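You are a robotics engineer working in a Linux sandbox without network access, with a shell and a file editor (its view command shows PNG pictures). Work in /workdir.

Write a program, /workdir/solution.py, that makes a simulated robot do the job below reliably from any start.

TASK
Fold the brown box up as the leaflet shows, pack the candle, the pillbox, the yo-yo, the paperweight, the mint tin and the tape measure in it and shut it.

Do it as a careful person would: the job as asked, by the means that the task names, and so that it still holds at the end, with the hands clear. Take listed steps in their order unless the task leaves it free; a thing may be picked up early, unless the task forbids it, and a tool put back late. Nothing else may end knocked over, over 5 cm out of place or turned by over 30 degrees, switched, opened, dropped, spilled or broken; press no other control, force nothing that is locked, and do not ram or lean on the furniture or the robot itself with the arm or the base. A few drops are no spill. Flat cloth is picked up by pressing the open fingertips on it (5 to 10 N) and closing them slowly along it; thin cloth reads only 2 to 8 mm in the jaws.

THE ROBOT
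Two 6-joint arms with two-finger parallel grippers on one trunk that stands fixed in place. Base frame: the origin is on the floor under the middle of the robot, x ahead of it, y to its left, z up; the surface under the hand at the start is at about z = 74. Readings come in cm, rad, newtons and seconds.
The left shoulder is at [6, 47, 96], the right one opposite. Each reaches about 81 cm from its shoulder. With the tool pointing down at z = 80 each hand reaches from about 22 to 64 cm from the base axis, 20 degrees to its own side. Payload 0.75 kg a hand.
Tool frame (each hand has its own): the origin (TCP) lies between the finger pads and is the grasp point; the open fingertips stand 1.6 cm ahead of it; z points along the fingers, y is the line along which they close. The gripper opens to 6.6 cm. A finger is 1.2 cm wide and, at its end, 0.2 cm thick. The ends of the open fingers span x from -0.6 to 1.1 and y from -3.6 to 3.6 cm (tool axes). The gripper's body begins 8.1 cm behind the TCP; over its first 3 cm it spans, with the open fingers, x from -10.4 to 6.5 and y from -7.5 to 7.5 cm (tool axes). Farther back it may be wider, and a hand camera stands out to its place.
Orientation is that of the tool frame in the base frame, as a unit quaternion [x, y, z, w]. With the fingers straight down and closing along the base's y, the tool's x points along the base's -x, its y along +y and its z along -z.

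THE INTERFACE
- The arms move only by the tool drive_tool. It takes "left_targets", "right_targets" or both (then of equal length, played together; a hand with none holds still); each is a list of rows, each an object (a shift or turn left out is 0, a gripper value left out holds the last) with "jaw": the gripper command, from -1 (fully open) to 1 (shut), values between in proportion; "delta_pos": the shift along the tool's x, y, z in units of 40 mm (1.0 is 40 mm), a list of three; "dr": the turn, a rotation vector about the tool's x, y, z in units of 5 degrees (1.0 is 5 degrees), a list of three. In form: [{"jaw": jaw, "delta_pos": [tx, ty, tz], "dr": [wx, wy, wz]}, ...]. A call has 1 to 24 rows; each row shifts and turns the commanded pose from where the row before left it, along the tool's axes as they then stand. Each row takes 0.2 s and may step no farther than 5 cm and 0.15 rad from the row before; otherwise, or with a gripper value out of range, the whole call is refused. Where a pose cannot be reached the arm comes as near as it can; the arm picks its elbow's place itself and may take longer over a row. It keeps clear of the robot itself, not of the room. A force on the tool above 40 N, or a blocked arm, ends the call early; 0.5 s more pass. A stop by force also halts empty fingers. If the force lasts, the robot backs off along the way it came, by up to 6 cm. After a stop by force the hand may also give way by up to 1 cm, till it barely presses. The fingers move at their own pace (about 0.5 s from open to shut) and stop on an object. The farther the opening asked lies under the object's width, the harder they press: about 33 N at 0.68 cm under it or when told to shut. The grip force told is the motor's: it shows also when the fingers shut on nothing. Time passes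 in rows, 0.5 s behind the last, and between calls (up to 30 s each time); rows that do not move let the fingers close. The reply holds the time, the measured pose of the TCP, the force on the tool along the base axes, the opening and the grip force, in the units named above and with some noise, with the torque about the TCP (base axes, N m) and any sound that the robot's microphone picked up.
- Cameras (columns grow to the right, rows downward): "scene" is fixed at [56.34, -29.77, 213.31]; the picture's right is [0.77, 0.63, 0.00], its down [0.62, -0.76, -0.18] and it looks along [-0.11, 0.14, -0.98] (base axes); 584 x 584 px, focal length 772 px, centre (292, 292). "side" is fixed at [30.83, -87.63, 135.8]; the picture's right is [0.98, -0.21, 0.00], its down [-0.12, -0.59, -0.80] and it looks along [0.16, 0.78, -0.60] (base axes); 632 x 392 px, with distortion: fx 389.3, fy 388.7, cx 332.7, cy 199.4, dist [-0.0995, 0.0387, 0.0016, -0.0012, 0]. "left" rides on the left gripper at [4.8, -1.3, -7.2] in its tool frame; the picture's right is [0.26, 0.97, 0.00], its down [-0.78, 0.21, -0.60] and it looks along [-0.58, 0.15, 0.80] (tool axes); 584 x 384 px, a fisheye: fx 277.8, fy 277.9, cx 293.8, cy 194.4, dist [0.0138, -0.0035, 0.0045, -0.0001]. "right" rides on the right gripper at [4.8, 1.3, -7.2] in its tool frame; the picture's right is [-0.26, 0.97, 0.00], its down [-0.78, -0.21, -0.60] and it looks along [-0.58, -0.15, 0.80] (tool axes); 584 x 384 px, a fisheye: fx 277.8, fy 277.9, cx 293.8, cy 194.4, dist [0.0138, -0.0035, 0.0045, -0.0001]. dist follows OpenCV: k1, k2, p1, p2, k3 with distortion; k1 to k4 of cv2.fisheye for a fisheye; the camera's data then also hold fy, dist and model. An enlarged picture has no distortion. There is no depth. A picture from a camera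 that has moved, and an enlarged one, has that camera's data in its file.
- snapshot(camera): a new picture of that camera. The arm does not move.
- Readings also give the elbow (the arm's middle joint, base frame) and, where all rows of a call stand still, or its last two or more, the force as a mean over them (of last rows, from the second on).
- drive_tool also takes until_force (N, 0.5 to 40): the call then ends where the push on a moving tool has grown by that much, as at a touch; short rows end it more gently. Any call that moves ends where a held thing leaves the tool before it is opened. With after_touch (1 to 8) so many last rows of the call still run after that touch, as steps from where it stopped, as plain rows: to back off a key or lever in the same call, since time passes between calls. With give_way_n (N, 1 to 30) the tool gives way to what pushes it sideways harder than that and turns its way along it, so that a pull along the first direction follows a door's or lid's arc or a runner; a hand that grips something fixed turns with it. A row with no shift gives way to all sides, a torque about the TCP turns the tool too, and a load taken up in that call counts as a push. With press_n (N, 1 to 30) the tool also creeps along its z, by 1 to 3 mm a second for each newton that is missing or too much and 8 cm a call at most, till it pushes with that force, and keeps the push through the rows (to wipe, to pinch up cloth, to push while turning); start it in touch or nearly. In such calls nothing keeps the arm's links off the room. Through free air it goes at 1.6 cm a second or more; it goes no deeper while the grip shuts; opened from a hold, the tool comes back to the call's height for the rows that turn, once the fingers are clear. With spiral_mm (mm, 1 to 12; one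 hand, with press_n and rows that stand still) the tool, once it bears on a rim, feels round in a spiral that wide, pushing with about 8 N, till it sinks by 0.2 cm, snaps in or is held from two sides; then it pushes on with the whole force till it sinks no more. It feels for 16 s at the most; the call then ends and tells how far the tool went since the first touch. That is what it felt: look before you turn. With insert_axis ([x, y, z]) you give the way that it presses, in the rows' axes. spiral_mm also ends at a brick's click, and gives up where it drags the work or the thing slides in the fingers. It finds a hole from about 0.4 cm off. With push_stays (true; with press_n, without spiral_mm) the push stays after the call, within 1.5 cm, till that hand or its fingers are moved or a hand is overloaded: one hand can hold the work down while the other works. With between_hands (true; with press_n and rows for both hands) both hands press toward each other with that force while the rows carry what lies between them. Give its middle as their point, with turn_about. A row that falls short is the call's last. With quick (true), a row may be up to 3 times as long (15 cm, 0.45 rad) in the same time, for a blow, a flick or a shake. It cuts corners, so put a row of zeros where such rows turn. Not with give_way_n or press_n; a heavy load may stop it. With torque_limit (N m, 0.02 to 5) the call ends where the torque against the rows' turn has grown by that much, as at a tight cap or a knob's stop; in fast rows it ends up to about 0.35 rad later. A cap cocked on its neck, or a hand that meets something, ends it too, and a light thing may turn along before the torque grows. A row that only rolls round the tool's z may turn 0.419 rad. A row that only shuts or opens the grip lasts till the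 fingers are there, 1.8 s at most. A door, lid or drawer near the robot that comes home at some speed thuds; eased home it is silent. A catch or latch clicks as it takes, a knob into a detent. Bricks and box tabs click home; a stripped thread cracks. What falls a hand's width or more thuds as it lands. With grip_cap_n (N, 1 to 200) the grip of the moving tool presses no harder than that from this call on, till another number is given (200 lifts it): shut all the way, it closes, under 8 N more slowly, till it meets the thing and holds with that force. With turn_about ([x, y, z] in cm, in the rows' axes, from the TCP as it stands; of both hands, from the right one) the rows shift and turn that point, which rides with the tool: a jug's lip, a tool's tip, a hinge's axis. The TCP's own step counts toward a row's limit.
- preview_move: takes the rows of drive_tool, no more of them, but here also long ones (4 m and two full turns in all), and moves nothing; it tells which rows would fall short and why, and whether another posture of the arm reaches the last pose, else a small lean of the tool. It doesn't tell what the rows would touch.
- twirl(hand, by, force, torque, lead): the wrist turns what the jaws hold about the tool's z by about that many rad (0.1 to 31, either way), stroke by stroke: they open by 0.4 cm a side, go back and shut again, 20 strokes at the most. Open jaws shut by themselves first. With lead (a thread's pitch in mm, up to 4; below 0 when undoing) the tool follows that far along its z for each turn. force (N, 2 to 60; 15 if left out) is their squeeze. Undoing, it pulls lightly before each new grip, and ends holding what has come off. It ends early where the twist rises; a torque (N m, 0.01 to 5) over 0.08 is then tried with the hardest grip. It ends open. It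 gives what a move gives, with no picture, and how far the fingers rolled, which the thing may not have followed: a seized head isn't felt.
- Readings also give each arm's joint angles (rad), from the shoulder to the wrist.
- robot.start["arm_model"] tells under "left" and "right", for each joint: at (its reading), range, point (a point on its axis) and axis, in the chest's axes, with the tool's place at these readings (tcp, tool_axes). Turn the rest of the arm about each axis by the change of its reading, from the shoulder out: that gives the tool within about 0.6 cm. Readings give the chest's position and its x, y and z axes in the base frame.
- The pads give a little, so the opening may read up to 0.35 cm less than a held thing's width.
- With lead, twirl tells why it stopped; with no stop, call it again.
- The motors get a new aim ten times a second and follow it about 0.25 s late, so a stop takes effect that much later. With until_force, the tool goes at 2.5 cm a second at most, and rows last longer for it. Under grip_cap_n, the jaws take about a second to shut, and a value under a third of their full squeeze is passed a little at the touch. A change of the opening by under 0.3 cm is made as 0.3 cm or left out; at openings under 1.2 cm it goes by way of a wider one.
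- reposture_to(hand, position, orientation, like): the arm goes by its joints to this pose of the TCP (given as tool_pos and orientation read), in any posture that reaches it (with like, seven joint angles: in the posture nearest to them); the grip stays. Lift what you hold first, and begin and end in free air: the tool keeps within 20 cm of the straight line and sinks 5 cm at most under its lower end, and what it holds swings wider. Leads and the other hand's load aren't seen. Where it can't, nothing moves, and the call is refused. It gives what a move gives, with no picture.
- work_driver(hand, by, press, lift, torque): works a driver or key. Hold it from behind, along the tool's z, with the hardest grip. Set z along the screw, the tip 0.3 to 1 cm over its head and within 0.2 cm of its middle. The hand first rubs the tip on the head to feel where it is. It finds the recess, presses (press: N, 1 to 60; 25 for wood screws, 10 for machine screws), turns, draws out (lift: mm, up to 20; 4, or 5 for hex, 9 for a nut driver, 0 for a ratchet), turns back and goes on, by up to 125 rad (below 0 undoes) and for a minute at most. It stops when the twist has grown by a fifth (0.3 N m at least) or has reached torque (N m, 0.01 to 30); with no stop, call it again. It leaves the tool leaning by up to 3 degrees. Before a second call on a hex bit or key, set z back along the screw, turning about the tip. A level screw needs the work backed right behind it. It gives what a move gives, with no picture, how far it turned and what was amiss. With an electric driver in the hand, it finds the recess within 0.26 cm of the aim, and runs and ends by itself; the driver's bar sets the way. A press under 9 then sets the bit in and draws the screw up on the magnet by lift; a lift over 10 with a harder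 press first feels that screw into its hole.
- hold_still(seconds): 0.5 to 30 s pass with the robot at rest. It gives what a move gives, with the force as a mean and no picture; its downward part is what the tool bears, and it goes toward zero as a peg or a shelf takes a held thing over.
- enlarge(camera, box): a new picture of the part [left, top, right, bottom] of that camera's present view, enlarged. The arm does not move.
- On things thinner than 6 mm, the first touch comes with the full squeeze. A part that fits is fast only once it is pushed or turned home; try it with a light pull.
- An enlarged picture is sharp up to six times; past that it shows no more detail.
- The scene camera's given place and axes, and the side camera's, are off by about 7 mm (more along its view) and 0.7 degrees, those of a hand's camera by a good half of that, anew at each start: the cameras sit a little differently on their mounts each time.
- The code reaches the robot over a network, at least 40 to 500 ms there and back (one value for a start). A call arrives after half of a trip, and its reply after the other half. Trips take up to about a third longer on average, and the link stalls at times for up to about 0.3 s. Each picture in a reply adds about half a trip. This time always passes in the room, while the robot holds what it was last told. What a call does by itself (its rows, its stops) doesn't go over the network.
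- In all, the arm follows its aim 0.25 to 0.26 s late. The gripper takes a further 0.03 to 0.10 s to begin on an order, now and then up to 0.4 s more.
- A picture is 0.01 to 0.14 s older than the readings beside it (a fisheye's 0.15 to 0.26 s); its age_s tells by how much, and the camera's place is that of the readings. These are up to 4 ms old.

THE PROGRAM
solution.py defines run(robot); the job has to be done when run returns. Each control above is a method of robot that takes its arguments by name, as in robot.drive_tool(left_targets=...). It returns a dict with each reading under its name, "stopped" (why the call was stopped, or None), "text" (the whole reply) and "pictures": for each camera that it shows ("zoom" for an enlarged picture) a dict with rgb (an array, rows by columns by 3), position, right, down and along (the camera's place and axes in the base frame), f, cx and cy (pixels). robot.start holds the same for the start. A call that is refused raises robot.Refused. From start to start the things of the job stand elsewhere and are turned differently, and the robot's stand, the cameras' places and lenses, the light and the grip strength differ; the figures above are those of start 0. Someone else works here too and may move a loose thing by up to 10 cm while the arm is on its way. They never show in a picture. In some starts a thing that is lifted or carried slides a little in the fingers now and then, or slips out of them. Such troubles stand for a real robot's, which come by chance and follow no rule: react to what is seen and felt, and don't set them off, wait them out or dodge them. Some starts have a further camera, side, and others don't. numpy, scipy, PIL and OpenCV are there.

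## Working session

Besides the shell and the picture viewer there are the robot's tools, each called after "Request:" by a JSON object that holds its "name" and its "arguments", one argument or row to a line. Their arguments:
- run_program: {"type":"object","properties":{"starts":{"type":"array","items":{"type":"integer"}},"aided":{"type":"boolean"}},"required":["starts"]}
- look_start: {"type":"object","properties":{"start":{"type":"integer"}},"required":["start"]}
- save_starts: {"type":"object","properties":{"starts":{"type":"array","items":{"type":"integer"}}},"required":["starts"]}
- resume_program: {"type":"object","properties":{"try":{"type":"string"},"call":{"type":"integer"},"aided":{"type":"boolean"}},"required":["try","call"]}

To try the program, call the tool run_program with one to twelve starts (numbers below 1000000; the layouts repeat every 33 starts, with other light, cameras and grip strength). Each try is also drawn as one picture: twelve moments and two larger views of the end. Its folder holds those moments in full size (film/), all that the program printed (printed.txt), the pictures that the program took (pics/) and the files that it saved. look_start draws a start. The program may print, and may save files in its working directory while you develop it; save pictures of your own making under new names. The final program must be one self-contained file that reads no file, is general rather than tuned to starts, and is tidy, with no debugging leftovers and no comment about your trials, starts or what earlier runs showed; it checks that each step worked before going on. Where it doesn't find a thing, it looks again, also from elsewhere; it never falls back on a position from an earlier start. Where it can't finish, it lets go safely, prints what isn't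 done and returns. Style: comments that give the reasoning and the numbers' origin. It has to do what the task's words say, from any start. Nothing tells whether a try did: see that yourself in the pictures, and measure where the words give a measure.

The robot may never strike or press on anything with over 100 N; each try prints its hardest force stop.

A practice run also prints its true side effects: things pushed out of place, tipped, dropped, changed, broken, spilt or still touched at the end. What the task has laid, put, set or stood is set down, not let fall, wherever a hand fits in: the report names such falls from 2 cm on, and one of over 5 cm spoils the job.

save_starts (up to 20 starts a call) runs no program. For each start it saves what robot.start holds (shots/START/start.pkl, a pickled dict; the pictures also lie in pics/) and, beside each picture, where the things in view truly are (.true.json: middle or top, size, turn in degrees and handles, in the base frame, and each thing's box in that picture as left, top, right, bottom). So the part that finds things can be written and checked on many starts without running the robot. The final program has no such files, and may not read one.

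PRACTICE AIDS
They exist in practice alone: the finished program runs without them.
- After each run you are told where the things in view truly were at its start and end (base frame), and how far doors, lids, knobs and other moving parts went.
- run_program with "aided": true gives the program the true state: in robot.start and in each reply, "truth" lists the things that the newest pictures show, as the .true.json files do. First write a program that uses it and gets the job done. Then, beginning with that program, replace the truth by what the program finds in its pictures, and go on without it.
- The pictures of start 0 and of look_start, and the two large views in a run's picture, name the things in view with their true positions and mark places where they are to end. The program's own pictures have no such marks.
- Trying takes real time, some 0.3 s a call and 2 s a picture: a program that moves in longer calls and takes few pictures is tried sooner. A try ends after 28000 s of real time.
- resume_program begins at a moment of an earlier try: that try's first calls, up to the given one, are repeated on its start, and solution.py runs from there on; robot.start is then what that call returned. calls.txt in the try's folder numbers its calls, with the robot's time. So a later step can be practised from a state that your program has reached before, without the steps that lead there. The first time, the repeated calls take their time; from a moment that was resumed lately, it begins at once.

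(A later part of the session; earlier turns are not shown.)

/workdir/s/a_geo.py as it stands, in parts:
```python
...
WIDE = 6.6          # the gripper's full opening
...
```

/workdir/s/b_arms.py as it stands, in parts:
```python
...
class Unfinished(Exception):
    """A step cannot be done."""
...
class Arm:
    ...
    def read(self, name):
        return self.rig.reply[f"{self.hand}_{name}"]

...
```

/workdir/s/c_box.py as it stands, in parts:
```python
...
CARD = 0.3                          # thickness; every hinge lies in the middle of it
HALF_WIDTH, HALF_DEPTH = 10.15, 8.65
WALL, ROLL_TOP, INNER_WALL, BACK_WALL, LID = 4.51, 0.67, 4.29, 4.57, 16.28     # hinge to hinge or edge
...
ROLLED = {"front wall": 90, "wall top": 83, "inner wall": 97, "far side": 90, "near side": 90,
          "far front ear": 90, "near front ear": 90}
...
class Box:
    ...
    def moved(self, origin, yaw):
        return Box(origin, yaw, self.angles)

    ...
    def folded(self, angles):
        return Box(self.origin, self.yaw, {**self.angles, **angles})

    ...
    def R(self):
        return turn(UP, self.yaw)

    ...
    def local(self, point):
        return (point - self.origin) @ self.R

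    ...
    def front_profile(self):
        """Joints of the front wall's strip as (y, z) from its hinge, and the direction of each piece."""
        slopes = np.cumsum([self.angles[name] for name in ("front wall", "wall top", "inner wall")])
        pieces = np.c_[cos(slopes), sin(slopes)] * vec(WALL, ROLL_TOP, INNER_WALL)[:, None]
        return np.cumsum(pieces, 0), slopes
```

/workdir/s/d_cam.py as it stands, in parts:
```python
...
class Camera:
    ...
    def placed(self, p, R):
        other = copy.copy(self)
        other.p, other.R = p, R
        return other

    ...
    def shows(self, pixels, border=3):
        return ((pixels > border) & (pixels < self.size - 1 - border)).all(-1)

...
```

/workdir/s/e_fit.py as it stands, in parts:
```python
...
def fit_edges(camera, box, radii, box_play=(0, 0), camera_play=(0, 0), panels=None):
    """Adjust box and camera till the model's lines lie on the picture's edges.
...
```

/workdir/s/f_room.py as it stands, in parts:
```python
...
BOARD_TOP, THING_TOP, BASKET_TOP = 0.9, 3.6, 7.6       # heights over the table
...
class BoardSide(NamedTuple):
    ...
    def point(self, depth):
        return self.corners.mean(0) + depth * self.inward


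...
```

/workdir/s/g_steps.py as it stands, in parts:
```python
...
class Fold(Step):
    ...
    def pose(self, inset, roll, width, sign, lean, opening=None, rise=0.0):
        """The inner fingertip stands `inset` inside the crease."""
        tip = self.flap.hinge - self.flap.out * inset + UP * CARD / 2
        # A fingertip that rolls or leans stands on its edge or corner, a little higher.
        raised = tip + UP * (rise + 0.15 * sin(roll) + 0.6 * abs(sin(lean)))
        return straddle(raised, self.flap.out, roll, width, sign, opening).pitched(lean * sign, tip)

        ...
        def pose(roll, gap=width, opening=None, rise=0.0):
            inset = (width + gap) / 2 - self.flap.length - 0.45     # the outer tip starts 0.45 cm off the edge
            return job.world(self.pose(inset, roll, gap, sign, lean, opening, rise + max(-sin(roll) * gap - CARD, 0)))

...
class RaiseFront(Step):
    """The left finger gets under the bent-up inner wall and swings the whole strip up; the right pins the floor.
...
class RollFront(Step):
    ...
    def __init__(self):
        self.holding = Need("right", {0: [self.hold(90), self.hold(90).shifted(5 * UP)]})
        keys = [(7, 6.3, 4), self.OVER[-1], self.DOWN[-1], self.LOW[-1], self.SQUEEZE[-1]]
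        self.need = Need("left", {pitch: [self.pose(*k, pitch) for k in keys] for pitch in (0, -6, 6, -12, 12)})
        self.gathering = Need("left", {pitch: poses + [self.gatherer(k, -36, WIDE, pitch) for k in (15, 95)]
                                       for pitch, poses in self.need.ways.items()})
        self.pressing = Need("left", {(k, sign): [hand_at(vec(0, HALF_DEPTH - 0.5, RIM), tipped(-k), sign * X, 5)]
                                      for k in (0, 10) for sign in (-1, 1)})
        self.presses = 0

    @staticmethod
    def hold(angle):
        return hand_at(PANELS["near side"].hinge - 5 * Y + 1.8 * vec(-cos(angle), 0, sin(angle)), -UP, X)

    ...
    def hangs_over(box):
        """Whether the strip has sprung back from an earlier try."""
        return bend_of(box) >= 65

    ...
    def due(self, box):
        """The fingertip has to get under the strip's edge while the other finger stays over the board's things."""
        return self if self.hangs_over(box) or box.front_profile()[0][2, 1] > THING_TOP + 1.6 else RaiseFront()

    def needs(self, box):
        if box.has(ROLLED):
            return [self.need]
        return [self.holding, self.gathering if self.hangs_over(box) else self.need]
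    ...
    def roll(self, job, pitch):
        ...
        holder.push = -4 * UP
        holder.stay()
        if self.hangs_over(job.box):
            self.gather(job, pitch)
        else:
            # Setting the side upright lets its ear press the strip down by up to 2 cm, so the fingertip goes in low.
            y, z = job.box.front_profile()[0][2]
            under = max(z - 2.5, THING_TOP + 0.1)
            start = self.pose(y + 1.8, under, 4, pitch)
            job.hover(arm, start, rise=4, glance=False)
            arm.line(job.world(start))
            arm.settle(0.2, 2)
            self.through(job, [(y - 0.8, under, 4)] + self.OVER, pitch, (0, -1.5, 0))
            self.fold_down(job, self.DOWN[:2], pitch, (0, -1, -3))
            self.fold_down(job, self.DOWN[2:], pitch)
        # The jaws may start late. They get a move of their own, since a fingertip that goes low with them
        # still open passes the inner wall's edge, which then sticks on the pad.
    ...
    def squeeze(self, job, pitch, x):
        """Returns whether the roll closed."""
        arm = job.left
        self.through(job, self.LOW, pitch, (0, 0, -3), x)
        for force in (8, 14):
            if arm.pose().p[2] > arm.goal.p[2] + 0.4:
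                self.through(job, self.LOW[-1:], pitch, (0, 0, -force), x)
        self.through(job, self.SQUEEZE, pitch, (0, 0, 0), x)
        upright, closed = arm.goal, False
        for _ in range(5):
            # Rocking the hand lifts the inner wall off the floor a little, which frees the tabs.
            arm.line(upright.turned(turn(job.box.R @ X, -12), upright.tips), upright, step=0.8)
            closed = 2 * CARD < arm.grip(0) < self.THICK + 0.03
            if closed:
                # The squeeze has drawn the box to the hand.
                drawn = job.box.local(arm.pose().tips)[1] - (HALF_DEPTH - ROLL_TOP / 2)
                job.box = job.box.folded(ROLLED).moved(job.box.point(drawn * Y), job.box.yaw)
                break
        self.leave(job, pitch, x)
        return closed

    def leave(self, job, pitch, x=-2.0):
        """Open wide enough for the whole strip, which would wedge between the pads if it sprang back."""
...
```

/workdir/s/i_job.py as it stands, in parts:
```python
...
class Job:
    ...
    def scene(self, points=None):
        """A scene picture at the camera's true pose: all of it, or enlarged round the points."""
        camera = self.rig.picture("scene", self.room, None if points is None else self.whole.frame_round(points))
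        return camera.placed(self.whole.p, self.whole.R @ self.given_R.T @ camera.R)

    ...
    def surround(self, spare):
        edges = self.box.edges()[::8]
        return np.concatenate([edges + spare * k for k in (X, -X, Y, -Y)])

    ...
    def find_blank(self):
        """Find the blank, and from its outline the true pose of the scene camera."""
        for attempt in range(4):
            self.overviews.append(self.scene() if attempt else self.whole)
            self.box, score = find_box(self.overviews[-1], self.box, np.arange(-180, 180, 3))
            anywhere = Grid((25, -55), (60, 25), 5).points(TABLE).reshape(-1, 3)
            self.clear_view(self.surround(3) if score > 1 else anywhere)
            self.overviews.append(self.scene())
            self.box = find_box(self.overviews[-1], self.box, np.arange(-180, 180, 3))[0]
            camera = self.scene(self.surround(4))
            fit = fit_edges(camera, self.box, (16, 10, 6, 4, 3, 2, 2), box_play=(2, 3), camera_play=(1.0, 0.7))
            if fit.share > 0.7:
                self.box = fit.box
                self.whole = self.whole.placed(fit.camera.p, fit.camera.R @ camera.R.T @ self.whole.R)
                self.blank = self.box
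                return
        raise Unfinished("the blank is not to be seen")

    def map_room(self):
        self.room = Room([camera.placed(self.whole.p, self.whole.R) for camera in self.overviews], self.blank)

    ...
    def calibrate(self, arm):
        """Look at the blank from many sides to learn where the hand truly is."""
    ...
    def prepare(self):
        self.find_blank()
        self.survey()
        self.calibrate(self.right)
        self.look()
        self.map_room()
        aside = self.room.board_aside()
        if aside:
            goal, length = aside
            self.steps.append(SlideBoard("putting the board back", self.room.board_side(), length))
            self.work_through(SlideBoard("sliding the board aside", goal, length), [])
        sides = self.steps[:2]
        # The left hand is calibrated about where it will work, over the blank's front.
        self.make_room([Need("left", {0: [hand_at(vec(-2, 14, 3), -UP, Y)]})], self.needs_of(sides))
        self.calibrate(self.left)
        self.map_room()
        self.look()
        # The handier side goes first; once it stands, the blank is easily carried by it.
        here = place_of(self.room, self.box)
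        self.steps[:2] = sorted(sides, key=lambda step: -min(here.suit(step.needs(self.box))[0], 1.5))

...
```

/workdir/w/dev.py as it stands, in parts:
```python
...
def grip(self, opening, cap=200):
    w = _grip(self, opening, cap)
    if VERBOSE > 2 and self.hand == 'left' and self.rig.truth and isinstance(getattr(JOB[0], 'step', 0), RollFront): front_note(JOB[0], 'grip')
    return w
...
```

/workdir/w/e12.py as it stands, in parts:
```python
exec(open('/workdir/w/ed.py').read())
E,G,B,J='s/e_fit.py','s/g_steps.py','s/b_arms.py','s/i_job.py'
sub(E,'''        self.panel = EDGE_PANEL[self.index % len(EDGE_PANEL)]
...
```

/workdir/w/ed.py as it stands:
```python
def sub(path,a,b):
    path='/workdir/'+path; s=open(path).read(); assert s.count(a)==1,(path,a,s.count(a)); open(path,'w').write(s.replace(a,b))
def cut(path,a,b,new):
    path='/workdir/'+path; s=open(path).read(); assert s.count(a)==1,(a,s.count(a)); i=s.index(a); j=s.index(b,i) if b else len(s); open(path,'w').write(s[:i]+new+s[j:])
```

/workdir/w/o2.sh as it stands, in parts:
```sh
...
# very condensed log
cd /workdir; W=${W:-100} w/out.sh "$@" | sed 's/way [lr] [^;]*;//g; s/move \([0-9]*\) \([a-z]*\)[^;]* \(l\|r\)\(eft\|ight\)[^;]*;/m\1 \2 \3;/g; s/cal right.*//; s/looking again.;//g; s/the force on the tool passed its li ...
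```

View /workdir/w/o.png

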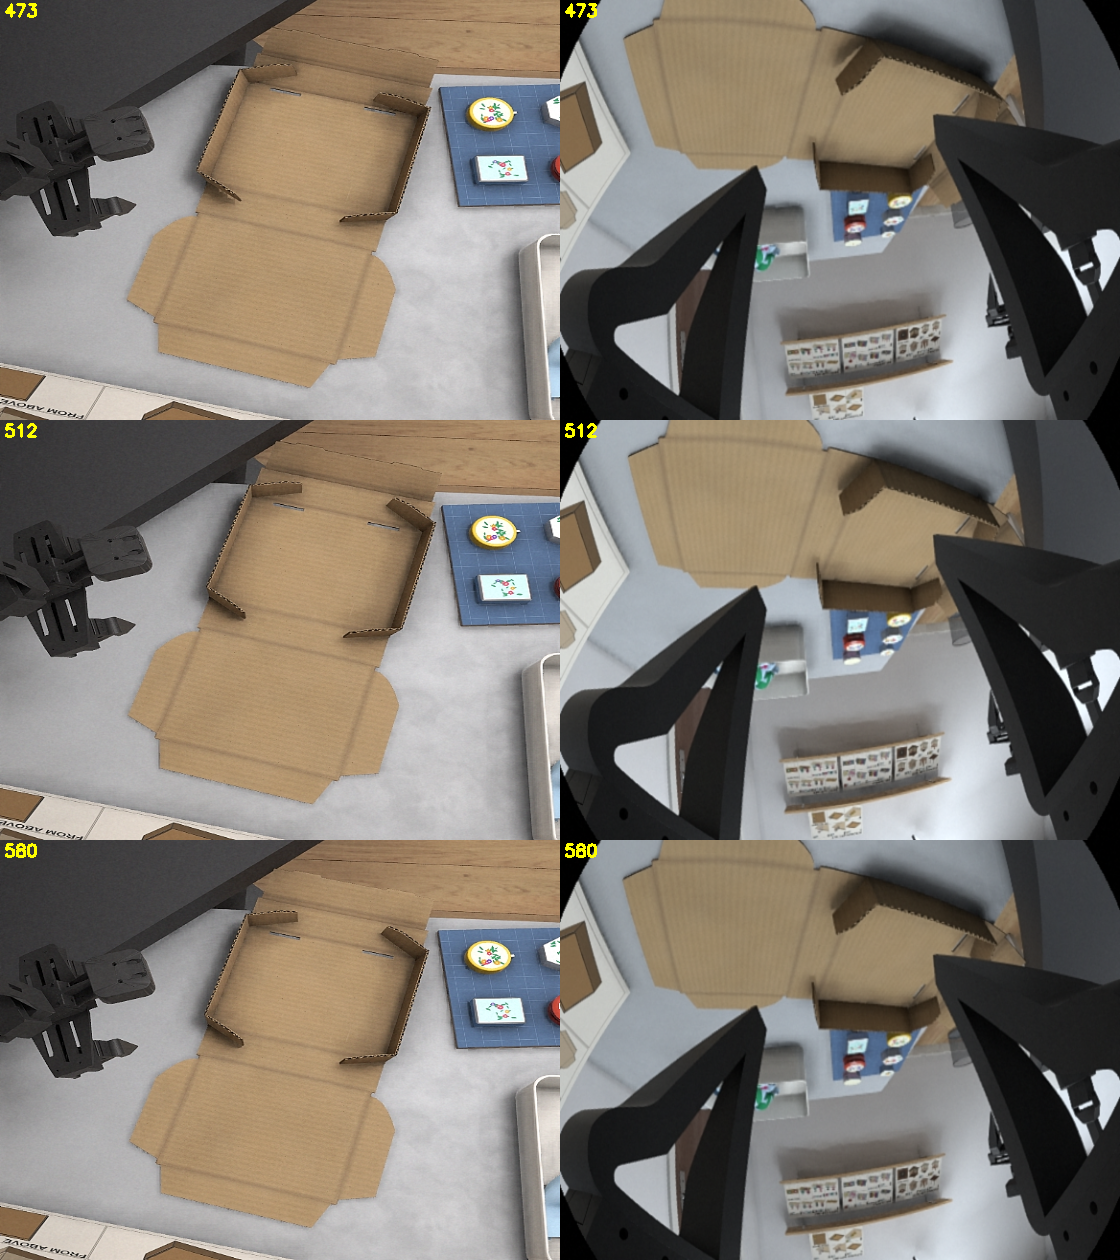

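```bash
cd /workdir && cp -r s w/s_bak24a && (for n in $(seq 0 32); do echo $n; done | xargs -P 8 -n 1 python3 w/mock.py 2>&1 | sort -n > w/mock_before.txt); python3 - <<'EOF'
exec(open('w/ed.py').read())
G='s/g_steps.py'
sub(G,"        self.presses = 0\n\n    @staticmethod\n    def hold(angle)","        self.presses, self.missed = 0, False\n\n    @staticmethod\n    def hold(angle)")
sub(G,'''        """The fingertip has to get under the strip's edge while the other finger stays over the board's things."""
        return self if self.hangs_over(box) or box.front_profile()[0][2, 1] > THING_TOP + 1.6 else RaiseFront()
''','''        """The fingertip has to get under the strip's edge while the other finger stays over the board's things.

        After a miss the strip lies lower than it looks; beyond the table's edge it hardly shows."""
        high, self.missed = box.front_profile()[0][2, 1] > THING_TOP + 1.6 and not self.missed, False
        return self if high or self.hangs_over(box) else RaiseFront()
''')
sub(G,"start = self.pose(y + 1.8, under, 4, pitch)","start = self.pose(max(y + 1.8, 8), under, 4, pitch)")
sub(G,'''            closed = 2 * CARD < arm.grip(0) < self.THICK + 0.03
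            if closed:
                # The squeeze has drawn the box to the hand.
                drawn = job.box.local(arm.pose().tips)[1] - (HALF_DEPTH - ROLL_TOP / 2)
                job.box = job.box.folded(ROLLED).moved(job.box.point(drawn * Y), job.box.yaw)
                break
        self.leave(job, pitch, x)
        return closed
''','''            width = arm.grip(0)
            if width < self.THICK + 0.03:
                break
        self.missed = width < CARD / 3
        closed = 2 * CARD < width < self.THICK + 0.03
        if closed:
            # The squeeze has drawn the box to the hand.
            drawn = job.box.local(arm.pose().tips)[1] - (HALF_DEPTH - ROLL_TOP / 2)
            job.box = job.box.folded(ROLLED).moved(job.box.point(drawn * Y), job.box.yaw)
        self.leave(job, pitch, x)
        return closed
''')
sub(G,"        upright, closed = arm.goal, False\n","        upright, width = arm.goal, WIDE\n")
J='s/i_job.py'
cut(J,'''            camera = self.scene(self.surround(4))
            fit = fit_edges(camera, self.box, (16,''','    def map_room','''            if self.place_scene_camera():
                self.blank = self.box
                return
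        raise Unfinished("the blank is not to be seen")

    def place_scene_camera(self):
        """Find the scene camera's true pose from the blank's outline; returns whether that fits."""
        camera = self.scene(self.surround(4))
        fit = fit_edges(camera, self.box, (16, 10, 6, 4, 3, 2, 2), box_play=(2, 3), camera_play=(1.0, 0.7))
        if fit.share > 0.7:
            self.box = fit.box
            self.whole = self.whole.placed(fit.camera.p, fit.camera.R @ camera.R.T @ self.whole.R)
        return fit.share > 0.7

''')
sub(J,'''        """Find the blank, and from its outline the true pose of the scene camera."""
''','')
sub(J,'''        self.calibrate(self.left)
''','''        if aside and self.place_scene_camera():
            # The blank has come a long way, and what was learnt from it there does not hold well here.
            self.sightings = []
            self.calibrate(self.right)
        self.calibrate(self.left)
''')
EOF
(for n in $(seq 0 32); do echo $n; done | xargs -P 8 -n 1 python3 w/mock.py 2>&1 | sort -n > w/mock_after.txt); diff <(sed 's/cpu[0-9]*//; s/ t[0-9]* n[0-9]*//' w/mock_before.txt) <(sed 's/cpu[0-9]*//; s/ t[0-9]* n[0-9]*//' w/mock_after.txt) | cut -c1-330; nproc
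```

```text
22,26c22,26
<   File "/workdir/s/g_steps.py", line 819, in done
<   File "/workdir/s/i_job.py", line 200, in survey_anew
<   File "/workdir/s/i_job.py", line 278, in work_through
<   File "/workdir/s/i_job.py", line 296, in prepare
<   File "/workdir/s/i_job.py", line 309, in run
---
>   File "/workdir/s/g_steps.py", line 825, in done
>   File "/workdir/s/i_job.py", line 204, in survey_anew
>   File "/workdir/s/i_job.py", line 282, in work_through
>   File "/workdir/s/i_job.py", line 300, in prepare
>   File "/workdir/s/i_job.py", line 317, in run
2
```

```bash
cd /workdir && grep -v heard runs/131_start69/out.txt | cut -c1-110 | grep -E "STEP|STOP|Stopped|seen|cal |board|Giving|carry" | awk '{printf "%s | ", $0} END {print ""}' | sed 's/  */ /g; s/the held thing left the tool; the comm[a-z]*/LEFT/g; s/the force on the tool passed its limit/F/g'
```

```text
survey 2 board 546 [43. -1.] hidden 0 t 12.7 | cal right 6 [-0.02 0.03 -0.07 -3.08 0.66 1.55] [ 0.86 0.02 -1.12] t 40.8 | STEP 33 sliding the board aside | survey 1 board 539 [44. -2.] hidden 0 t 48.6 | board side [[27.1, -6.7], [41.4, -19.2]] goal [[38.0, 5.9], [52.4, -6.6]] False | survey 1 board 546 [55. 10.] hidden 0 t 84.5 | board side [[38.0, 5.8], [52.5, -6.9]] goal [[38.0, 5.9], [52.4, -6.6]] True | carry to [ 35. -19.] -54.00516156048489 | carry to [ 35. -19.] -51.65183732983365 | cal left 13 [-0.66 -0.16 -0.23 2.06 1.67 -2.35] [ 0.53 -0.23 -0.36] t 168.1 | STEP 122 folding the far side | STOP 140 row 2 (right hand): LEFT | STOP 159 row 5 (right hand): F | Stopped (F at 40 N); looking again. | carry to [ 34. -19.] -51.433175965470845 | STEP 206 folding the near side | STOP 244 row 5 (right hand): F | Stopped (F at 40 N); looking again. | carry to [ 40. -24.] -60.0 | STOP 277 row 5 (right hand):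 LEFT | STEP 284 turning the near front ear in | STEP 307 turning the near back ear in | STEP 326 turning the far back ear in | STEP 345 turning the far front ear in | STEP 368 folding the wall top | carry to [ 33. -17.] 24.0 | carry to [ 34. -16.] 20.0 | STEP 451 raising the front wall | carry to [ 34. -17.] 12.0 | STEP 501 rolling the inner wall into its slots | carry to [ 35. -12.] 32.0 | STEP 549 folding the far wing | Stopped (the right hand fell short); looking again. | STOP 571 row 2 (right hand): LEFT | Stopped (the right hand fell short); looking again. | Stopped (the right hand fell short); looking again. | carry to [ 33. -13.] 32.0 | STEP 663 folding the near wing | STOP 739 row 1 (right hand): F | Stopped (F at 47 N); looking again. | STOP 786 row 2 (right hand): LEFT | STEP 813 folding the tuck | STOP 833 row 2 (right hand): LEFT | carry to [ 36. -12.] 16.0 | STEP 911 squaring the back ears | STEP 940 raising the back wall | STEP 963 packing the candle, the pillbox, the yo-yo, the paperweight, the mint tin, the tape measure | seen [ 0.25 -0.12] w 4.13 | seen [-0.12 0. ] w 4.51 | seen [ 0.5 -0.25] w 4.48 | seen [ 0. -0.12] w 3.78 | seen [ 0.38 -0.25] w 3.78 | seen [ 0. -0.12] w 4.86 | seen [ 0.5 -0.38] w 4.86 | seen [ 0. -0.12] w 4.45 | seen [ 0.38 -0.25] w 4.45 | seen [ 0.62 -0.25] w 4.86 | STEP 1205 shutting the lid | carry to [ 36. -12.] -4.0 | STEP 1268 putting the board back | survey 2 board 547 [54. 11.] hidden 0 t 2336.6 | board side [[37.2, 6.3], [51.8, -6.3]] goal [[27.1, -6.7], [41.4, -19.2]] False | survey 2 board 546 [54. 11.] hidden 0 t 2363.4 | board side [[37.2, 6.2], [51.7, -6.1]] goal [[27.1, -6.7], [41.4, -19.2]] False | survey 2 board 552 [45. -1.] hidden 0 t 2404.3 | board side [[28.3, -6.3], [43.4, -18.4]] goal [[27.1, -6.7], [41.4, -19.2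]] True | 
```

```bash
cd /workdir && sed -n 36,254p s/g_steps.py
```

```text
    """Fingers pointing down and by this much toward the box's front."""
    return vec(0, sin(degrees), -cos(degrees))


class Pin:
    """A hand that holds the box down by pressing on a spot of it."""

    def __init__(self, hand, spot, pitches, opening):
        # The fingers close across the box, which turns the hand's bulky side away from the other hand.
        self.need = Need(hand, {k: [hand_at(spot, tipped(k), SIDE[hand] * X, opening)] for k in pitches})

    def press(self, job, glance=False):
        arm, pose = job.arms[self.need.hand], self.need.ways[job.way(self.need)][0]
        job.hover(arm, pose, glance=glance)
        arm.line(job.world(pose), step=1.5)
        arm.bear(23)


class Flap(NamedTuple):
    hinge: np.ndarray
    out: np.ndarray
    length: float
    sign: int


FLAPS = {"far side": Flap(PANELS["far side"].hinge, X, 4.55, -1),
         "near side": Flap(PANELS["near side"].hinge, -X, 4.55, 1),
         "far wing": Flap(PANELS["far wing"].hinge, X, 3.79, -1),
         "near wing": Flap(PANELS["near wing"].hinge, -X, 3.79, 1),
         "tuck": Flap(PANELS["tuck"].hinge, -Y, 3.74, -1),
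         "wall top": Flap(vec(0, 13.5, CARD / 2), Y, 4.62, 1)}      # its two creases act as one


def bend_of(box):
    return box.angles["wall top"] + box.angles["inner wall"]


def resting(bent):
    """The angle to which a crease springs back after it was bent so far."""
    return max(0.55 * bent - 4.6, 0)


class Fold(Step):
    """Fold a flap with one hand: the inner fingertip holds the card down, the outer finger folds."""
    tries = 18
    ROLL = 48           # the hand rolls outward no farther, or its finger rail meets the table
    PAD_LEAN = 6        # a finger's inner face falls back from its tip by this angle

    def __init__(self, hinge, wanted, least, bend_to):
        """The flap is to rest at `wanted` degrees, for which it is bent to `bend_to`."""
        self.name, self.hinges, self.flap = f"folding the {hinge}", (hinge,), FLAPS[hinge]
        self.wanted, self.least, self.bend_to = wanted, least, bend_to
        self.felt = 0.0         # where the flap rests, going by how far the jaws carried it
        # The edge stays on the outer fingertip, as the crease breaks, if that starts `deeper` than the inner one
        # and grips `firmly`. On the front strip either would drag the inner one over the first of the two creases.
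        self.two_creases = hinge == "wall top"
        self.deeper, self.firmly = (0.02, 11) if self.two_creases else (0.1, 14.5)
        self.lifts = 0          # how many were made in a row
        flap, signs = self.flap, (self.flap.sign, -self.flap.sign)
        self.lifting = Need("right", {
            (sign, lean, top): [self.pose(0.8, k, flap.length + 0.8, sign, lean) for k in (-6, top / 2, top)]
            for lean in (0, 10, -10) for top in (45, 40) for sign in signs})
        self.pinching = Need("right", {(sign, lean): [self.pose(*k, sign, lean) for k in (
            (1.5, 0, WIDE), (1.5, 24, 5.5), (1.5, self.ROLL, 5), (3.9, 0, WIDE), (3.9, self.ROLL, 1))]
            for sign in signs for lean in (0, 10, -10, 18, -18)})

    def angle(self, box):
        """Pictures tell small angles only to about 10 degrees; there the feel decides, unless they belie it.

        Lifts that slipped may have raised the flap all the same, so with each of them the pictures count more."""
        seen = bend_of(box) if self.two_creases else box.angles[self.hinges[0]]
        doubt = (seen, 9, 4, 0)[min(self.lifts, 3)]
        return seen if seen >= 30 else max(self.felt * (self.felt < 40), seen - doubt, 0)

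    def done(self, job):
        return self.angle(job.box) >= self.wanted

    def will_do(self, job):
        return self.angle(job.box) >= self.least

    def lies_flat(self, box):
        return self.angle(box) < 9      # the edge is then too low for a pad to get under it

    def needs(self, box):
        return [self.lifting, self.pinching] if self.lies_flat(box) else [self.pinching]

    def run(self, job):
        start = self.angle(job.box)
        self.lifts, self.felt = (self.lifts + 1) * self.lies_flat(job.box), 0.0
        if self.lifts:
            self.lift(job, job.right)
        else:
            self.pinch(job, job.right, min(start, 100))

    def pose(self, inset, roll, width, sign, lean, opening=None, rise=0.0):
        """The inner fingertip stands `inset` inside the crease."""
        tip = self.flap.hinge - self.flap.out * inset + UP * CARD / 2
        # A fingertip that rolls or leans stands on its edge or corner, a little higher.
        raised = tip + UP * (rise + 0.15 * sin(roll) + 0.6 * abs(sin(lean)))
        return straddle(raised, self.flap.out, roll, width, sign, opening).pitched(lean * sign, tip)

    @contextlib.contextmanager
    def then_let_go(self, job, arm, inset, rise, sign, lean):
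        """However the fold ends, the hand rolls back as it opens. That frees a fingertip which has dug into the
        card; drawn straight out, it would take the box along."""
        try:
            yield
        finally:
            roll = np.degrees(np.arcsin(sign * arm.pose().R[2, 1]))
            arm.unload(rise)
            arm.cap = 200
            rows = blend([(roll, arm.read("width")), (min(roll, 12), WIDE)], 8 if roll > 30 else 4)
            # The jaws act a row sooner than the arm, and would jab the lower fingertip down.
            arm.follow(job.world(self.pose(inset, k, gap, sign, lean, earlier, rise))
                       for (k, gap), earlier in zip([*rows[1:], rows[-1]], rows[:, 1]))

    def lift(self, job, arm):
        """Pinch the flat flap between its cut edge and a fingertip inside its crease, and roll it up."""
        sign, lean, top = job.way(self.lifting)
        width = min(self.flap.length + 2.1, WIDE)
        # The outer tip stands on the table to get all of the 3 mm edge; the inner one comes down as the jaws close.
        step_down = CARD - 0.03 + self.deeper
        roll = -np.degrees(step_down / width)

        def pose(roll, gap=width, opening=None, rise=0.0):
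            inset = (width + gap) / 2 - self.flap.length - 0.45     # the outer tip starts 0.45 cm off the edge
            return job.world(self.pose(inset, roll, gap, sign, lean, opening, rise + max(-sin(roll) * gap - CARD, 0)))

        job.hover(arm, job.box.own(pose(roll, opening=width)))
        arm.line(pose(roll, rise=0.6))
        arm.settle()
        arm.push = -5 * UP
        arm.line(pose(roll), step=0.4)
        arm.bear(27)
        for _ in range(2):
            roll -= np.degrees(step_down / width + sign * arm.pose().R[2, 1])
            arm.follow([pose(roll)] * 2)
        # While both tips share the push, a harder grip would drag the inner one over the card.
        held = arm.grip(0, cap=11)
        if self.two_creases and held < self.flap.length + 0.4:
            self.deeper -= 0.03     # the inner wall's crease must not break first; the other would then stay flat
            raise Snag("the inner fingertip slid over the crease")
        with self.then_let_go(job, arm, 0, 0.6, sign, lean):
            # The crease resists most just before it breaks, and more so if hurried, so the first rows are short.
            for goal, rows in ((4, 3), (14, 4), (22, 2), (30, 2), (top, 3)):
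                arm.ease_off()
                arm.follow(pose(k, held) for k in np.linspace(roll, goal, rows + 1)[1:])
                roll, arm.cap = goal, self.firmly
                if goal == 4 and self.lifts > 1 and not self.two_creases:
                    arm.stay(4)     # after a slip, the firmer grip gets the second that it needs to build up
                # An inner fingertip that slides as far as the crease catches there, and the lift can go on.
                narrowest = min(held, self.flap.length + 0.5 * self.two_creases) - 0.5 - roll / 60
                if arm.read("width") < narrowest or arm.read("finger_force") < 3:
                    break
                self.felt = resting(1.3 * (roll + 3))   # the flap is a shorter lever than the pinch, and turns more
        if self.felt < 5 and not self.two_creases:
            # The pinch holds best with the inner tip come down about 0.4 cm inside the crease.
            self.deeper = np.clip(self.deeper + 0.04 * (held - self.flap.length - 0.4), 0, 0.2)
            self.firmly = min(self.firmly + 1.5, 19)

    def pinch_plan(self, inset, start):
        """Rows of flap angle, hand roll and opening that keep the flap's edge on one spot of the outer pad."""
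        def outer_face(angle):      # root, direction and edge, seen from the inner fingertip
            way = vec(cos(angle), sin(angle))
            root = vec(inset + way[1] * CARD / 2, -(way[0] + 1) * CARD / 2)
            return root, way, root + self.flap.length * way

        spot, roll, rows = min(outer_face(start)[2][1], 2.2), 0.0, []
        for angle in np.linspace(start, self.bend_to, int(max(self.bend_to - start, 0) / 5) + 2):
            edge = outer_face(min(angle, 125))[2]
            follows = np.arctan2(edge[1], edge[0]) - np.arcsin(min(spot / np.linalg.norm(edge), 0.99))
            roll = min(self.ROLL, max(roll, np.degrees(follows)))
            hand = np.array([(cos(roll), sin(roll)), (-sin(roll), cos(roll))])
            root, way, edge = (hand @ k for k in outer_face(angle))
            width = edge[0] - max(edge[1], 0) * np.tan(np.radians(self.PAD_LEAN))
            if root[1] < 0 < way[1] - 1e-3:     # past upright it is the fingertip that bears on the face
                width = max(width * (edge[1] > 0), root[0] - way[0] * root[1] / way[1])
            # With the flap nearly in line with the pinch, closing would only crush it.
            if rows and (width < 0.5 or (roll == self.ROLL and angle - roll < 42 and angle < 95)):
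                break
            rows.append((angle, roll, width))
        return np.array(rows)

    def pinch(self, job, arm, start):
        """Stand the inner fingertip inside the crease and close the outer finger over the raised flap."""
        sign, lean = job.way(self.pinching)
        if start >= self.wanted - 4:
            self.wanted -= 2        # a crease that comes this near may have given all it can
        inset = min(3.9, WIDE - 0.5 - self.flap.length * cos(start) - sin(start) * CARD / 2)
        plan = self.pinch_plan(inset, start)
        _, roll, width = plan[0]

        def pose(roll, width, opening, rise=0.0):
            return self.pose(inset, roll, width, sign, lean, opening, rise)

        job.hover(arm, pose(roll, WIDE, WIDE))
        arm.line(job.world(pose(roll, WIDE, WIDE, 0.5)))
        arm.settle(0.12, 2)
        arm.push = -5 * UP
        arm.line(job.world(pose(roll, WIDE, WIDE)))
        arm.bear(22)
        arm.cap = 10
        arm.follow(job.world(pose(roll, *k)) for k in blend([(WIDE, WIDE), (width, width - 0.8)], 3)[1:])
        stalled = 0.4 + np.clip(arm.read("width") - width, 0, 0.5)      # the jaws may be off the plan from the start
        with self.then_let_go(job, arm, inset, 0.4, sign, lean):
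            for first in range(1, len(plan), 5):
                # The jaws are asked for less than the plan so that they press; the flap holds them back by `lag`.
                part, lag = plan[first:first + 5], np.clip(arm.read("width") - arm.opening, 0, 0.8)
                asked = np.maximum(part[:, 2] - np.where(part[:, 0] < 100, 0.8, 0.3), 0)
                arm.cap = 10 if part[0, 0] < 100 else 20
                arm.ease_off()
                arm.follow(job.world(pose(roll, min(k + lag, width), k)) for (_, roll, width), k in zip(part, asked))
                angle, roll, width = part[-1]
                if arm.read("width") > width + stalled:
                    break
                if arm.read("finger_force") > 3:
                    self.felt = resting(angle)
```

```bash
cd /workdir && sed -n '/STEP 549/,/STEP 911/p' runs/131_start69/out.txt | cut -c1-200; awk '($1>=664 && $1<=745)' runs/131_start69/trace.txt | grep -v " Q " | cut -c1-150 | head -64
```

```text
STEP 549 folding the far wing
   way r (-1, 10, 45) 1.1
    569 ['right hand out of reach, approached as far as the arm can: row 2 (row 2: joint 6 at its end (1 is at the shoulder); short by 0.3 cm and 0.035 rad)']
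    570 ['right hand out of reach, approached as far as the arm can: row 1 (row 1: joint 6 at its end (1 is at the shoulder); short by 1.7 cm and 0.07 rad)']
Stopped (the right hand fell short); looking again.
   STOP 571 row 2 (right hand): the held thing left the tool; the comma
  look 579 t1009 [ 34.2 -12.8] 30 err [-0.2 -0.3  0.3] fw14
   way r (-1, 10) 0.9
    592 ['right hand out of reach, approached as far as the arm can: row 3 (row 3: joint 6 at its end (1 is at the shoulder); short by 0.4 cm and 0.087 rad)']
    593 ['right hand out of reach, approached as far as the arm can: row 1 (row 1: joint 6 at its end (1 is at the shoulder); short by 1.1 cm and 0.07 rad)']
Stopped (the right hand fell short); looking again.
  look 601 t1043 [ 33.3 -12.7] 27 err [-0.3 -0.2 -0.3] fw37
   way r (-1, 18) 1.8
    616 ['right hand out of reach, approached as far as the arm can: row 2 (row 2: joint 6 at its end (1 is at the shoulder); short by 0.3 cm and 0.105 rad)']
Stopped (the right hand fell short); looking again.
  look 627 t1083 [ 32.5 -12.7] 23 err [-0.3 -0.3  0.7] fw60
  carry to [ 33. -13.] 32.0
  look 641 t1114 [ 33. -13.] 32 err [-0.3 -0.3  0.1] 
   way r (-1, 18) 1.1
  look 663 t1149 [ 32.9 -12.9] 32 err [-0.2 -0.3 -0.5] fw90
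STEP 663 folding the near wing
  look 682 t1180 [ 32.5 -13.2] 31 err [-0.3 -0.3  0.1] nw0/1
  look 703 t1214 [ 32.2 -13.6] 30 err [-0.3 -0.3 -0.2] nw0/0
  look 725 t1249 [ 31.7 -14.1] 28 err [-0.3 -0.3  0.3] nw0/0
   way r (1, -10, 45) 1.9
   STOP 739 row 1 (right hand): the force on the tool passed its limit 
Stopped (the force on the tool passed its limit at 47 N); looking again.
  look 746 t1278 [ 32.2 -13.7] 31 err [-0.3 -0.3 -0.3] nw0/0
  look 766 t1312 [ 32.2 -13.8] 30 err [-0.2 -0.3  0.3] nw0/8
   STOP 786 row 2 (right hand): the held thing left the tool; the comma
  look 791 t1353 [ 32.7 -13.4] 30 err [-0.3 -0.3  0.5] nw15/19
  look 813 t1388 [ 32.9 -12.9] 32 err [-0.3 -0.2 -0.2] nw92/93
STEP 813 folding the tuck
   STOP 833 row 2 (right hand): the held thing left the tool; the comma
  look 839 t1433 [ 32.7 -12.4] 31 err [-0.3 -0.3 -0.1] K9/20
  look 859 t1467 [30.7 -9.4] 31 err [-0.6  0.3  0.2] K8/40 fbe56 nbe52/62
  carry to [ 36. -12.] 16.0
  look 873 t1499 [ 36.  -12.3] 16 err [-0.4  0.3 -0. ] K8/40 nw90/93
  look 893 t1533 [ 36.  -12.5] 16 err [-0.3 -0.3  0.1] K58/60 fbe64 nbe60 nw90/93
  look 911 t1564 [ 35.4 -10.3] 17 err [-0.2 -0.2 -0.4] K72/75 nw90/93
STEP 911 squaring the back ears
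666 1156 r 3  [-10.95 -22.5    0.78] e [-0.11  0.21 -0.3 ] F [2. 0. 4.] p0 w5.9/5.89 f0.1 r [0.2 0.2 0.2] box [0.4 0.1] 0 0.2 way [ 1  1  1  1 -1 -1] 
667 1157 r 1  [-10.95 -22.5    0.78] e [ 0.12  0.03 -0.1 ] F [-1.  0. -9.] p0 w5.9/5.89 f0.1 r [0.3 0.4 0.3] box [0.4 0.1] 0 0.2 way [-1 -1 -1  1  1 -
668 1158 r 1  [-10.95 -22.5    0.78] e [-0.02 -0.08 -0.05] F [ 8.  2. -9.] p0 w5.9/5.89 f0.0 r [0.1 0.4 0.3] box [0.4 0.1] 0 0.2 way [-1 -1  1  1  1 -
669 1159 r 2  [-10.95 -22.5    0.18] e [-0.37  0.01 -0.11] F [ 0. -0.  8.] p5 w5.9/5.86 f0.0 r [ 0.2  0.7 -0. ] box [0.4 0.1] 0 0.2 way [-1  1  1  1 -
670 1160 r 2  [-10.95 -22.5    0.18] e [-0.35 -0.02 -0.12] F [ 3.  1. 17.] p13 w5.9/5.89 f0.0 r [ 0.2  0.8 -0. ] box [0.4 0.1] 0 0.2 way [-1  1  1  1 
671 1162 r 2  [-10.95 -22.5    0.18] e [-0.36 -0.01 -0.12] F [ 0. -0. 19.] p22 w5.9/5.86 f0.1 r [ 0.3  0.7 -0. ] box [0.4 0.1] 0 0.2 way [-1  1  1  1 
672 1163 r 2  [-10.95 -22.5    0.18] e [-0.37 -0.02 -0.13] F [ 0.  0. 22.] p30 w5.9/5.86 f0.0 r [ 0.2  0.7 -0.1] box [0.4 0.1] 0 0.2 way [-1  1  1  1 
673 1164 r 2  [-10.95 -22.5    0.18] e [-0.37 -0.02 -0.14] F [ 2.  1. 29.] p34 w5.9/5.86 f0.0 r [0.2 0.7 0. ] box [0.4 0.1] 0 0.2 way [-1  1  1  1 -1 
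674 1165 r 2  [-10.95 -22.5    0.21] e [-0.39 -0.02 -0.17] F [ 7.  3. 26.] p34 w5.9/5.82 f0.0 r [ 0.4  1.3 -0.1] box [0.4 0.1] 0 0.2 way [-1  1  1  1 
675 1166 r 2  [-10.94 -22.5    0.24] e [-0.36 -0.01 -0.17] F [ 7.  2. 27.] p34 w5.9/5.82 f0.1 r [ 0.5  1.3 -0. ] box [0.4 0.1] 0 0.2 way [-1  1  1  1 
676 1172 r 2  [-10.94 -22.5    0.24] e [-0.83 -0.02 -0.19] F [-3. -1. 31.] p34 w0.0/4.9 f9.5 r [ 0.5  1.6 -0.1] box [0.1 0.1] 0 0.2 way [-1  1  1  1 -
677 1173 r 3  [-10.95 -22.5    0.48] e [-0.09 -0.04 -0.16] F [-6. -1. 20.] p32 w0.0/3.26 f0.0 r [ 0.2  0.3 -0.1] box [0.1 0.1] 0 1.4 way [ 1  1 -1 -1 
678 1174 r 2  [-10.95 -22.5    1.08] e [ 0.08 -0.04  0.13] F [ 2.  1. -8.] p0 w0.0/1.41 f0.1 r [0.1 0.1 0.3] box [-0.  0.] 0 1.4 way [ 1 -1 -1  0  1  
679 1176 r 5  [-12.95 -22.5    1.16] e [-0.23 -0.12  0.01] F [ 9.  3. -6.] p0 w6.6/6.59 f0.0 r [0.2 0.2 0.4] box [-0.  0.] 0 1.4 way [-1 -1  1 -1 -1 -
685 1187 r 3  [-10.95 -22.5    0.79] e [-0.12  0.21 -0.2 ] F [2. 2. 4.] p0 w5.9/5.89 f0.1 r [0.4 0.2 0.6] box [0.4 0.1] 0 1.4 way [ 1  1  1  1 -1 -1] 
686 1188 r 1  [-10.95 -22.5    0.79] e [ 0.04 -0.07 -0.11] F [ 0. -0. -9.] p0 w5.9/5.89 f0.1 r [0.  0.4 0.1] box [0.4 0.1] 0 1.4 way [-1 -1 -1  1  1 -
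687 1189 r 1  [-10.95 -22.5    0.79] e [ 0.06 -0.01  0.05] F [ 4.  2. -6.] p0 w5.9/5.89 f0.0 r [0.2 0.3 0.3] box [0.4 0.1] 0 1.4 way [ 0 -1  1  1  1  
688 1190 r 2  [-10.95 -22.5    0.19] e [-0.22  0.13 -0.11] F [1. 0. 7.] p5 w5.9/5.89 f0.4 r [0.4 0.5 0.5] box [0.4 0.1] 0 1.4 way [ 0  1  1  1 -1 -1] 
689 1191 r 2  [-10.95 -22.5    0.19] e [-0.23  0.11 -0.12] F [-3. -0. 16.] p13 w5.9/5.89 f0.0 r [0.3 0.5 0.5] box [0.4 0.1] 0 1.4 way [ 0  1  1  1 -1 
690 1192 r 2  [-10.95 -22.5    0.19] e [-0.24  0.11 -0.13] F [ 1.  2. 22.] p22 w5.9/5.89 f0.1 r [0.5 0.6 0.5] box [0.4 0.1] 0 1.4 way [ 0  1  1  1 -1 
691 1194 r 2  [-10.95 -22.5    0.19] e [-0.26  0.1  -0.14] F [-2. -0. 21.] p27 w5.9/5.86 f0.0 r [0.3 0.7 0.5] box [0.4 0.1] 0 1.4 way [ 0  1  1  1 -1 
692 1195 r 2  [-10.95 -22.5    0.19] e [-0.24  0.09 -0.14] F [ 5.  1. 29.] p32 w5.9/5.86 f0.1 r [0.3 0.5 0.5] box [0.4 0.1] 0 1.4 way [ 0  1  1  1 -1 
693 1196 r 2  [-10.95 -22.5    0.22] e [-0.25  0.1  -0.17] F [ 4.  2. 26.] p32 w5.9/5.86 f0.1 r [0.3 1.1 0.5] box [0.4 0.1] 0 1.4 way [-1  1  1  1 -1 
694 1197 r 2  [-10.94 -22.5    0.24] e [-0.26  0.09 -0.15] F [ 7.  2. 30.] p32 w5.9/5.86 f0.0 r [0.3 1.1 0.4] box [0.4 0.1] 0 1.4 way [-1  1  1  1 -1 
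695 1203 r 2  [-10.94 -22.5    0.24] e [-0.79  0.09 -0.22] F [-5. -2. 35.] p32 w0.0/4.8 f9.1 r [0.5 1.5 0.4] box [0.3 0.1] 0 1.4 way [-1  1  1  1 -1 -
696 1204 r 3  [-10.95 -22.5    0.48] e [-0.43  0.05 -0.1 ] F [-14.  -4.  25.] p26 w0.0/4.1 f8.9 r [0.1 0.9 0.3] box [0.3 0.1] 0 8.0 way [ 1  1 -1 -1  
697 1205 r 4  [-10.95 -22.5    0.48] e [-0.43  0.05 -0.1 ] F [-12.  -4.  25.] p26 w0.0/4.06 f16.6 r [0.1 1.1 0.3] box [0.3 0.1] 0 8.0 way [ 1  1 -1 -1
698 1207 r 4  [-10.88 -22.5    0.92] e [ 0.05  0.03 -0.5 ] F [1. 0. 7.] p26 w0.0/0.93 f0.7 r [0.2 0.3 0.3] box [-0.1 -0.1] 0 0.1 way [ 1  1 -1 -1  1  
699 1208 r 2  [-10.88 -22.5    1.52] e [ 0.16  0.01 -0.11] F [ 1.  0. -8.] p0 w0.0/0.0 f26.4 r [0.1 0.1 0.2] box [-0.1 -0.1] 0 0.1 way [ 1 -1 -1  0  1
700 1210 r 5  [-12.89 -22.5    1.62] e [-0.04  0.01 -0.09] F [10.  4. -6.] p0 w6.6/6.59 f0.0 r [0.3 0.4 0.3] box [-0.1 -0.1] 0 0.1 way [-1 -1  1  0 -1
706 1222 r 3  [-10.95 -22.5    0.8 ] e [-0.03  0.12 -0.28] F [3. 1. 4.] p0 w5.9/5.89 f0.1 r [0.3 0.2 0.4] box [0.4 0.1] 0 0.1 way [ 1  1  1  1 -1 -1] 
707 1223 r 1  [-10.95 -22.5    0.8 ] e [-0.14  0.02 -0.14] F [ 1.  1. -8.] p0 w5.9/5.89 f0.0 r [0.4 0.5 0.1] box [0.4 0.1] 0 0.1 way [-1 -1  0  1  1 -
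708 1224 r 1  [-10.95 -22.5    0.8 ] e [ 0.19 -0.05  0.05] F [-2. -1. -8.] p0 w5.9/5.89 f0.1 r [ 0.4  0.1 -0.1] box [0.4 0.1] 0 0.1 way [ 0 -1 -1  0  
709 1225 r 1  [-10.95 -22.5    0.8 ] e [-0.15 -0.02 -0.07] F [ 8.  2. -6.] p0 w5.9/5.89 f0.0 r [ 0.2  0.1 -0.1] box [0.4 0.1] 0 0.1 way [ 0 -1  1  0 -
710 1226 r 2  [-10.95 -22.5    0.2 ] e [-0.33  0.03 -0.1 ] F [-3. -2.  8.] p5 w5.9/5.89 f0.0 r [ 0.2  0.5 -0. ] box [0.4 0.1] 0 0.1 way [ 0  1  1  1 -
711 1227 r 2  [-10.95 -22.5    0.2 ] e [-0.33  0.02 -0.12] F [-3. -0. 18.] p13 w5.9/5.89 f0.0 r [0.3 0.5 0. ] box [0.4 0.1] 0 0.1 way [ 0  1  1  1 -1 
712 1228 r 2  [-10.95 -22.5    0.2 ] e [-0.33  0.02 -0.12] F [-1. -1. 23.] p21 w5.9/5.89 f0.1 r [ 0.4  0.5 -0. ] box [0.4 0.1] 0 0.1 way [ 0  1  1  1 
713 1229 r 2  [-10.95 -22.5    0.2 ] e [-0.33  0.02 -0.13] F [ 2. -0. 24.] p25 w5.9/5.86 f0.1 r [0.4 0.5 0. ] box [0.4 0.1] 0 0.1 way [ 0  1  1  1 -1 
714 1230 r 2  [-10.95 -22.5    0.2 ] e [-0.35  0.01 -0.14] F [-2. -1. 24.] p27 w5.9/5.86 f0.1 r [0.2 0.6 0. ] box [0.4 0.1] 0 0.1 way [ 0  1  1  1 -1 
715 1231 r 2  [-10.95 -22.5    0.2 ] e [-0.34  0.01 -0.14] F [ 2.  0. 28.] p31 w5.9/5.86 f0.0 r [0.2 0.6 0. ] box [0.4 0.1] 0 0.1 way [ 0  1  1  1 -1 
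716 1232 r 2  [-10.94 -22.5    0.23] e [-0.33  0.01 -0.16] F [ 6.  2. 31.] p31 w5.9/5.89 f0.1 r [0.4 0.8 0. ] box [0.4 0.1] 0 0.1 way [-1  1  1  1 -1 
717 1233 r 2  [-10.94 -22.5    0.24] e [-0.33  0.01 -0.16] F [ 6.  1. 32.] p31 w5.9/5.86 f0.1 r [0.3 0.9 0. ] box [0.4 0.1] 0 0.1 way [-1  1  1  1 -1 
718 1239 r 2  [-10.94 -22.5    0.24] e [-0.9   0.   -0.21] F [-8. -3. 32.] p31 w0.0/4.74 f9.3 r [ 0.6  1.5 -0. ] box [0.3 0.1] 0 0.1 way [-1  1  1  1 
719 1241 r 3  [-10.95 -22.5    0.48] e [ 0.13 -0.03 -0.19] F [-3. -2. 17.] p26 w0.0/2.69 f0.1 r [-0.   0.2 -0.1] box [0.3 0.1] 0 0.1 way [ 1  1 -1 -1 
720 1242 r 4  [-10.95 -22.5    0.48] e [ 0.24  0.03 -0.27] F [ 2.  1. 12.] p26 w0.0/0.0 f11.2 r [0.1 0.1 0.3] box [-0.3 -0.1] 0 0.1 way [ 1  1 -1 -1  
721 1243 r 2  [-10.95 -22.5    1.08] e [0.4  0.01 0.05] F [ 5.  1. -8.] p0 w0.0/0.0 f11.2 r [ 0.1 -0.3  0.2] box [-0.3 -0.1] 0 0.1 way [ 1 -1 -1  0  1
722 1245 r 5  [-12.95 -22.5    1.14] e [-0.13 -0.11 -0.08] F [ 8.  2. -7.] p0 w6.6/6.59 f0.0 r [0.2 0.2 0.4] box [-0.3 -0.1] 0 0.1 way [-1 -1  1 -1 -1
728 1257 r 3  [-10.95 -22.64   0.9 ] e [-0.34  0.02 -0.41] F [-2.  0.  6.] p0 w5.9/5.89 f0.0 r [0.3 0.7 0.3] box [0.4 0.1] 0 0.1 way [-1  1  1  1 -1 -
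729 1258 r 1  [-10.95 -22.64   0.9 ] e [ 0.23 -0.09 -0.06] F [-1.  0. -8.] p0 w5.9/5.89 f0.1 r [0.3 0.1 0. ] box [0.4 0.1] 0 0.1 way [ 1 -1 -1 -1  1  
730 1259 r 1  [-10.95 -22.64   0.9 ] e [0.01 0.03 0.05] F [ 8.  1. -8.] p0 w5.9/5.89 f0.0 r [ 0.3  0.2 -0. ] box [0.4 0.1] 0 0.1 way [ 1 -1  1  0 -1  
731 1260 r 2  [-10.95 -22.54   0.31] e [-0.16  0.11 -0.03] F [ 2. -2. 12.] p5 w5.9/5.92 f1.8 r [0.5 0.4 0.5] box [0.4 0.1] 0 0.1 way [ 1  1  1  1 -1 -
732 1261 r 2  [-10.95 -22.54   0.31] e [-0.16  0.07 -0.06] F [ 3. -2. 17.] p13 w5.9/5.92 f0.3 r [ 0.3  0.5 -0. ] box [0.4 0.1] 0 0.1 way [ 1  1  1  1 
733 1262 r 2  [-10.95 -22.54   0.31] e [-0.17  0.06 -0.06] F [ 4. -2. 22.] p22 w5.9/5.89 f0.1 r [0.4 0.5 0.1] box [0.4 0.1] 0 0.1 way [ 1  1  1  1 -1 
734 1263 r 2  [-10.95 -22.54   0.31] e [-0.19  0.06 -0.08] F [-0. -0. 23.] p26 w5.9/5.82 f0.1 r [ 0.2  0.6 -0.1] box [0.4 0.1] 0 0.1 way [ 1  1  1  1 
735 1264 r 2  [-10.95 -22.54   0.31] e [-0.18  0.06 -0.08] F [ 4. -0. 23.] p30 w5.9/5.86 f0.0 r [ 0.2  0.6 -0.1] box [0.4 0.1] 0 0.1 way [ 1  1  1  1 
736 1265 r 2  [-10.95 -22.54   0.31] e [-0.16  0.06 -0.08] F [ 6. -1. 28.] p34 w5.9/5.89 f0.1 r [ 0.1  0.4 -0.2] box [0.4 0.1] 0 0.1 way [ 1  1  1  1 
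737 1266 r 2  [-10.94 -22.55   0.33] e [-0.16  0.06 -0.09] F [ 5. -1. 29.] p34 w5.9/5.89 f0.2 r [ 0.4  0.7 -0.1] box [0.4 0.1] 0 0.1 way [-1  1  1  1 
738 1267 r 2  [-10.94 -22.55   0.35] e [-0.17  0.07 -0.1 ] F [ 4. -1. 28.] p34 w5.9/5.86 f0.1 r [ 0.4  1.  -0.2] box [0.4 0.1] 0 0.1 way [-1  1  1  1 
739 1270 r 2  [-10.94 -22.55   0.35] e [-0.85  0.06 -0.11] F [-1. -1.  2.] p0 w0.0/4.26 f0.2 r [ 0.8  1.5 -0.8] box [0.2 0. ] 0 0.1 way [-1  1  1  1 -
740 1271 r 2  [-11.79 -22.5    0.6 ] e [-0.2  -0.01  0.19] F [  7.   2. -10.] p0 w0.0/0.0 f25.6 r [-0.2  0.2 -0.2] box [1.  0.2] 0 0.0 way [-1 -1  1 -
741 1273 r 2  [-11.79 -22.5    0.6 ] e [-0.24 -0.03  0.22] F [ 6.  1. -7.] p0 w5.8/5.79 f0.1 r [-0.2  0.3 -0.1] box [1.  0.2] 0 0.0 way [-1 -1  1 -1  
742 1274 r 2  [-11.98 -23.05   3.54] e [-0.06 -0.09  0.15] F [-1.  0. -9.] p0 w5.8/5.79 f0.1 r [-0.1  0.4 -0.3] box [1.  0.2] 0 0.0 way [-1 -1 -1 -1  
743 1275 r 3  [-11.98 -23.05  10.54] e [-0.06 -0.06  0.05] F [ 1.  1. -7.] p0 w5.8/5.79 f0.0 r [ 0. -0.  0.] box [1.  0.2] 0 0.0 way [-1 -1 -1 -1  1  
```

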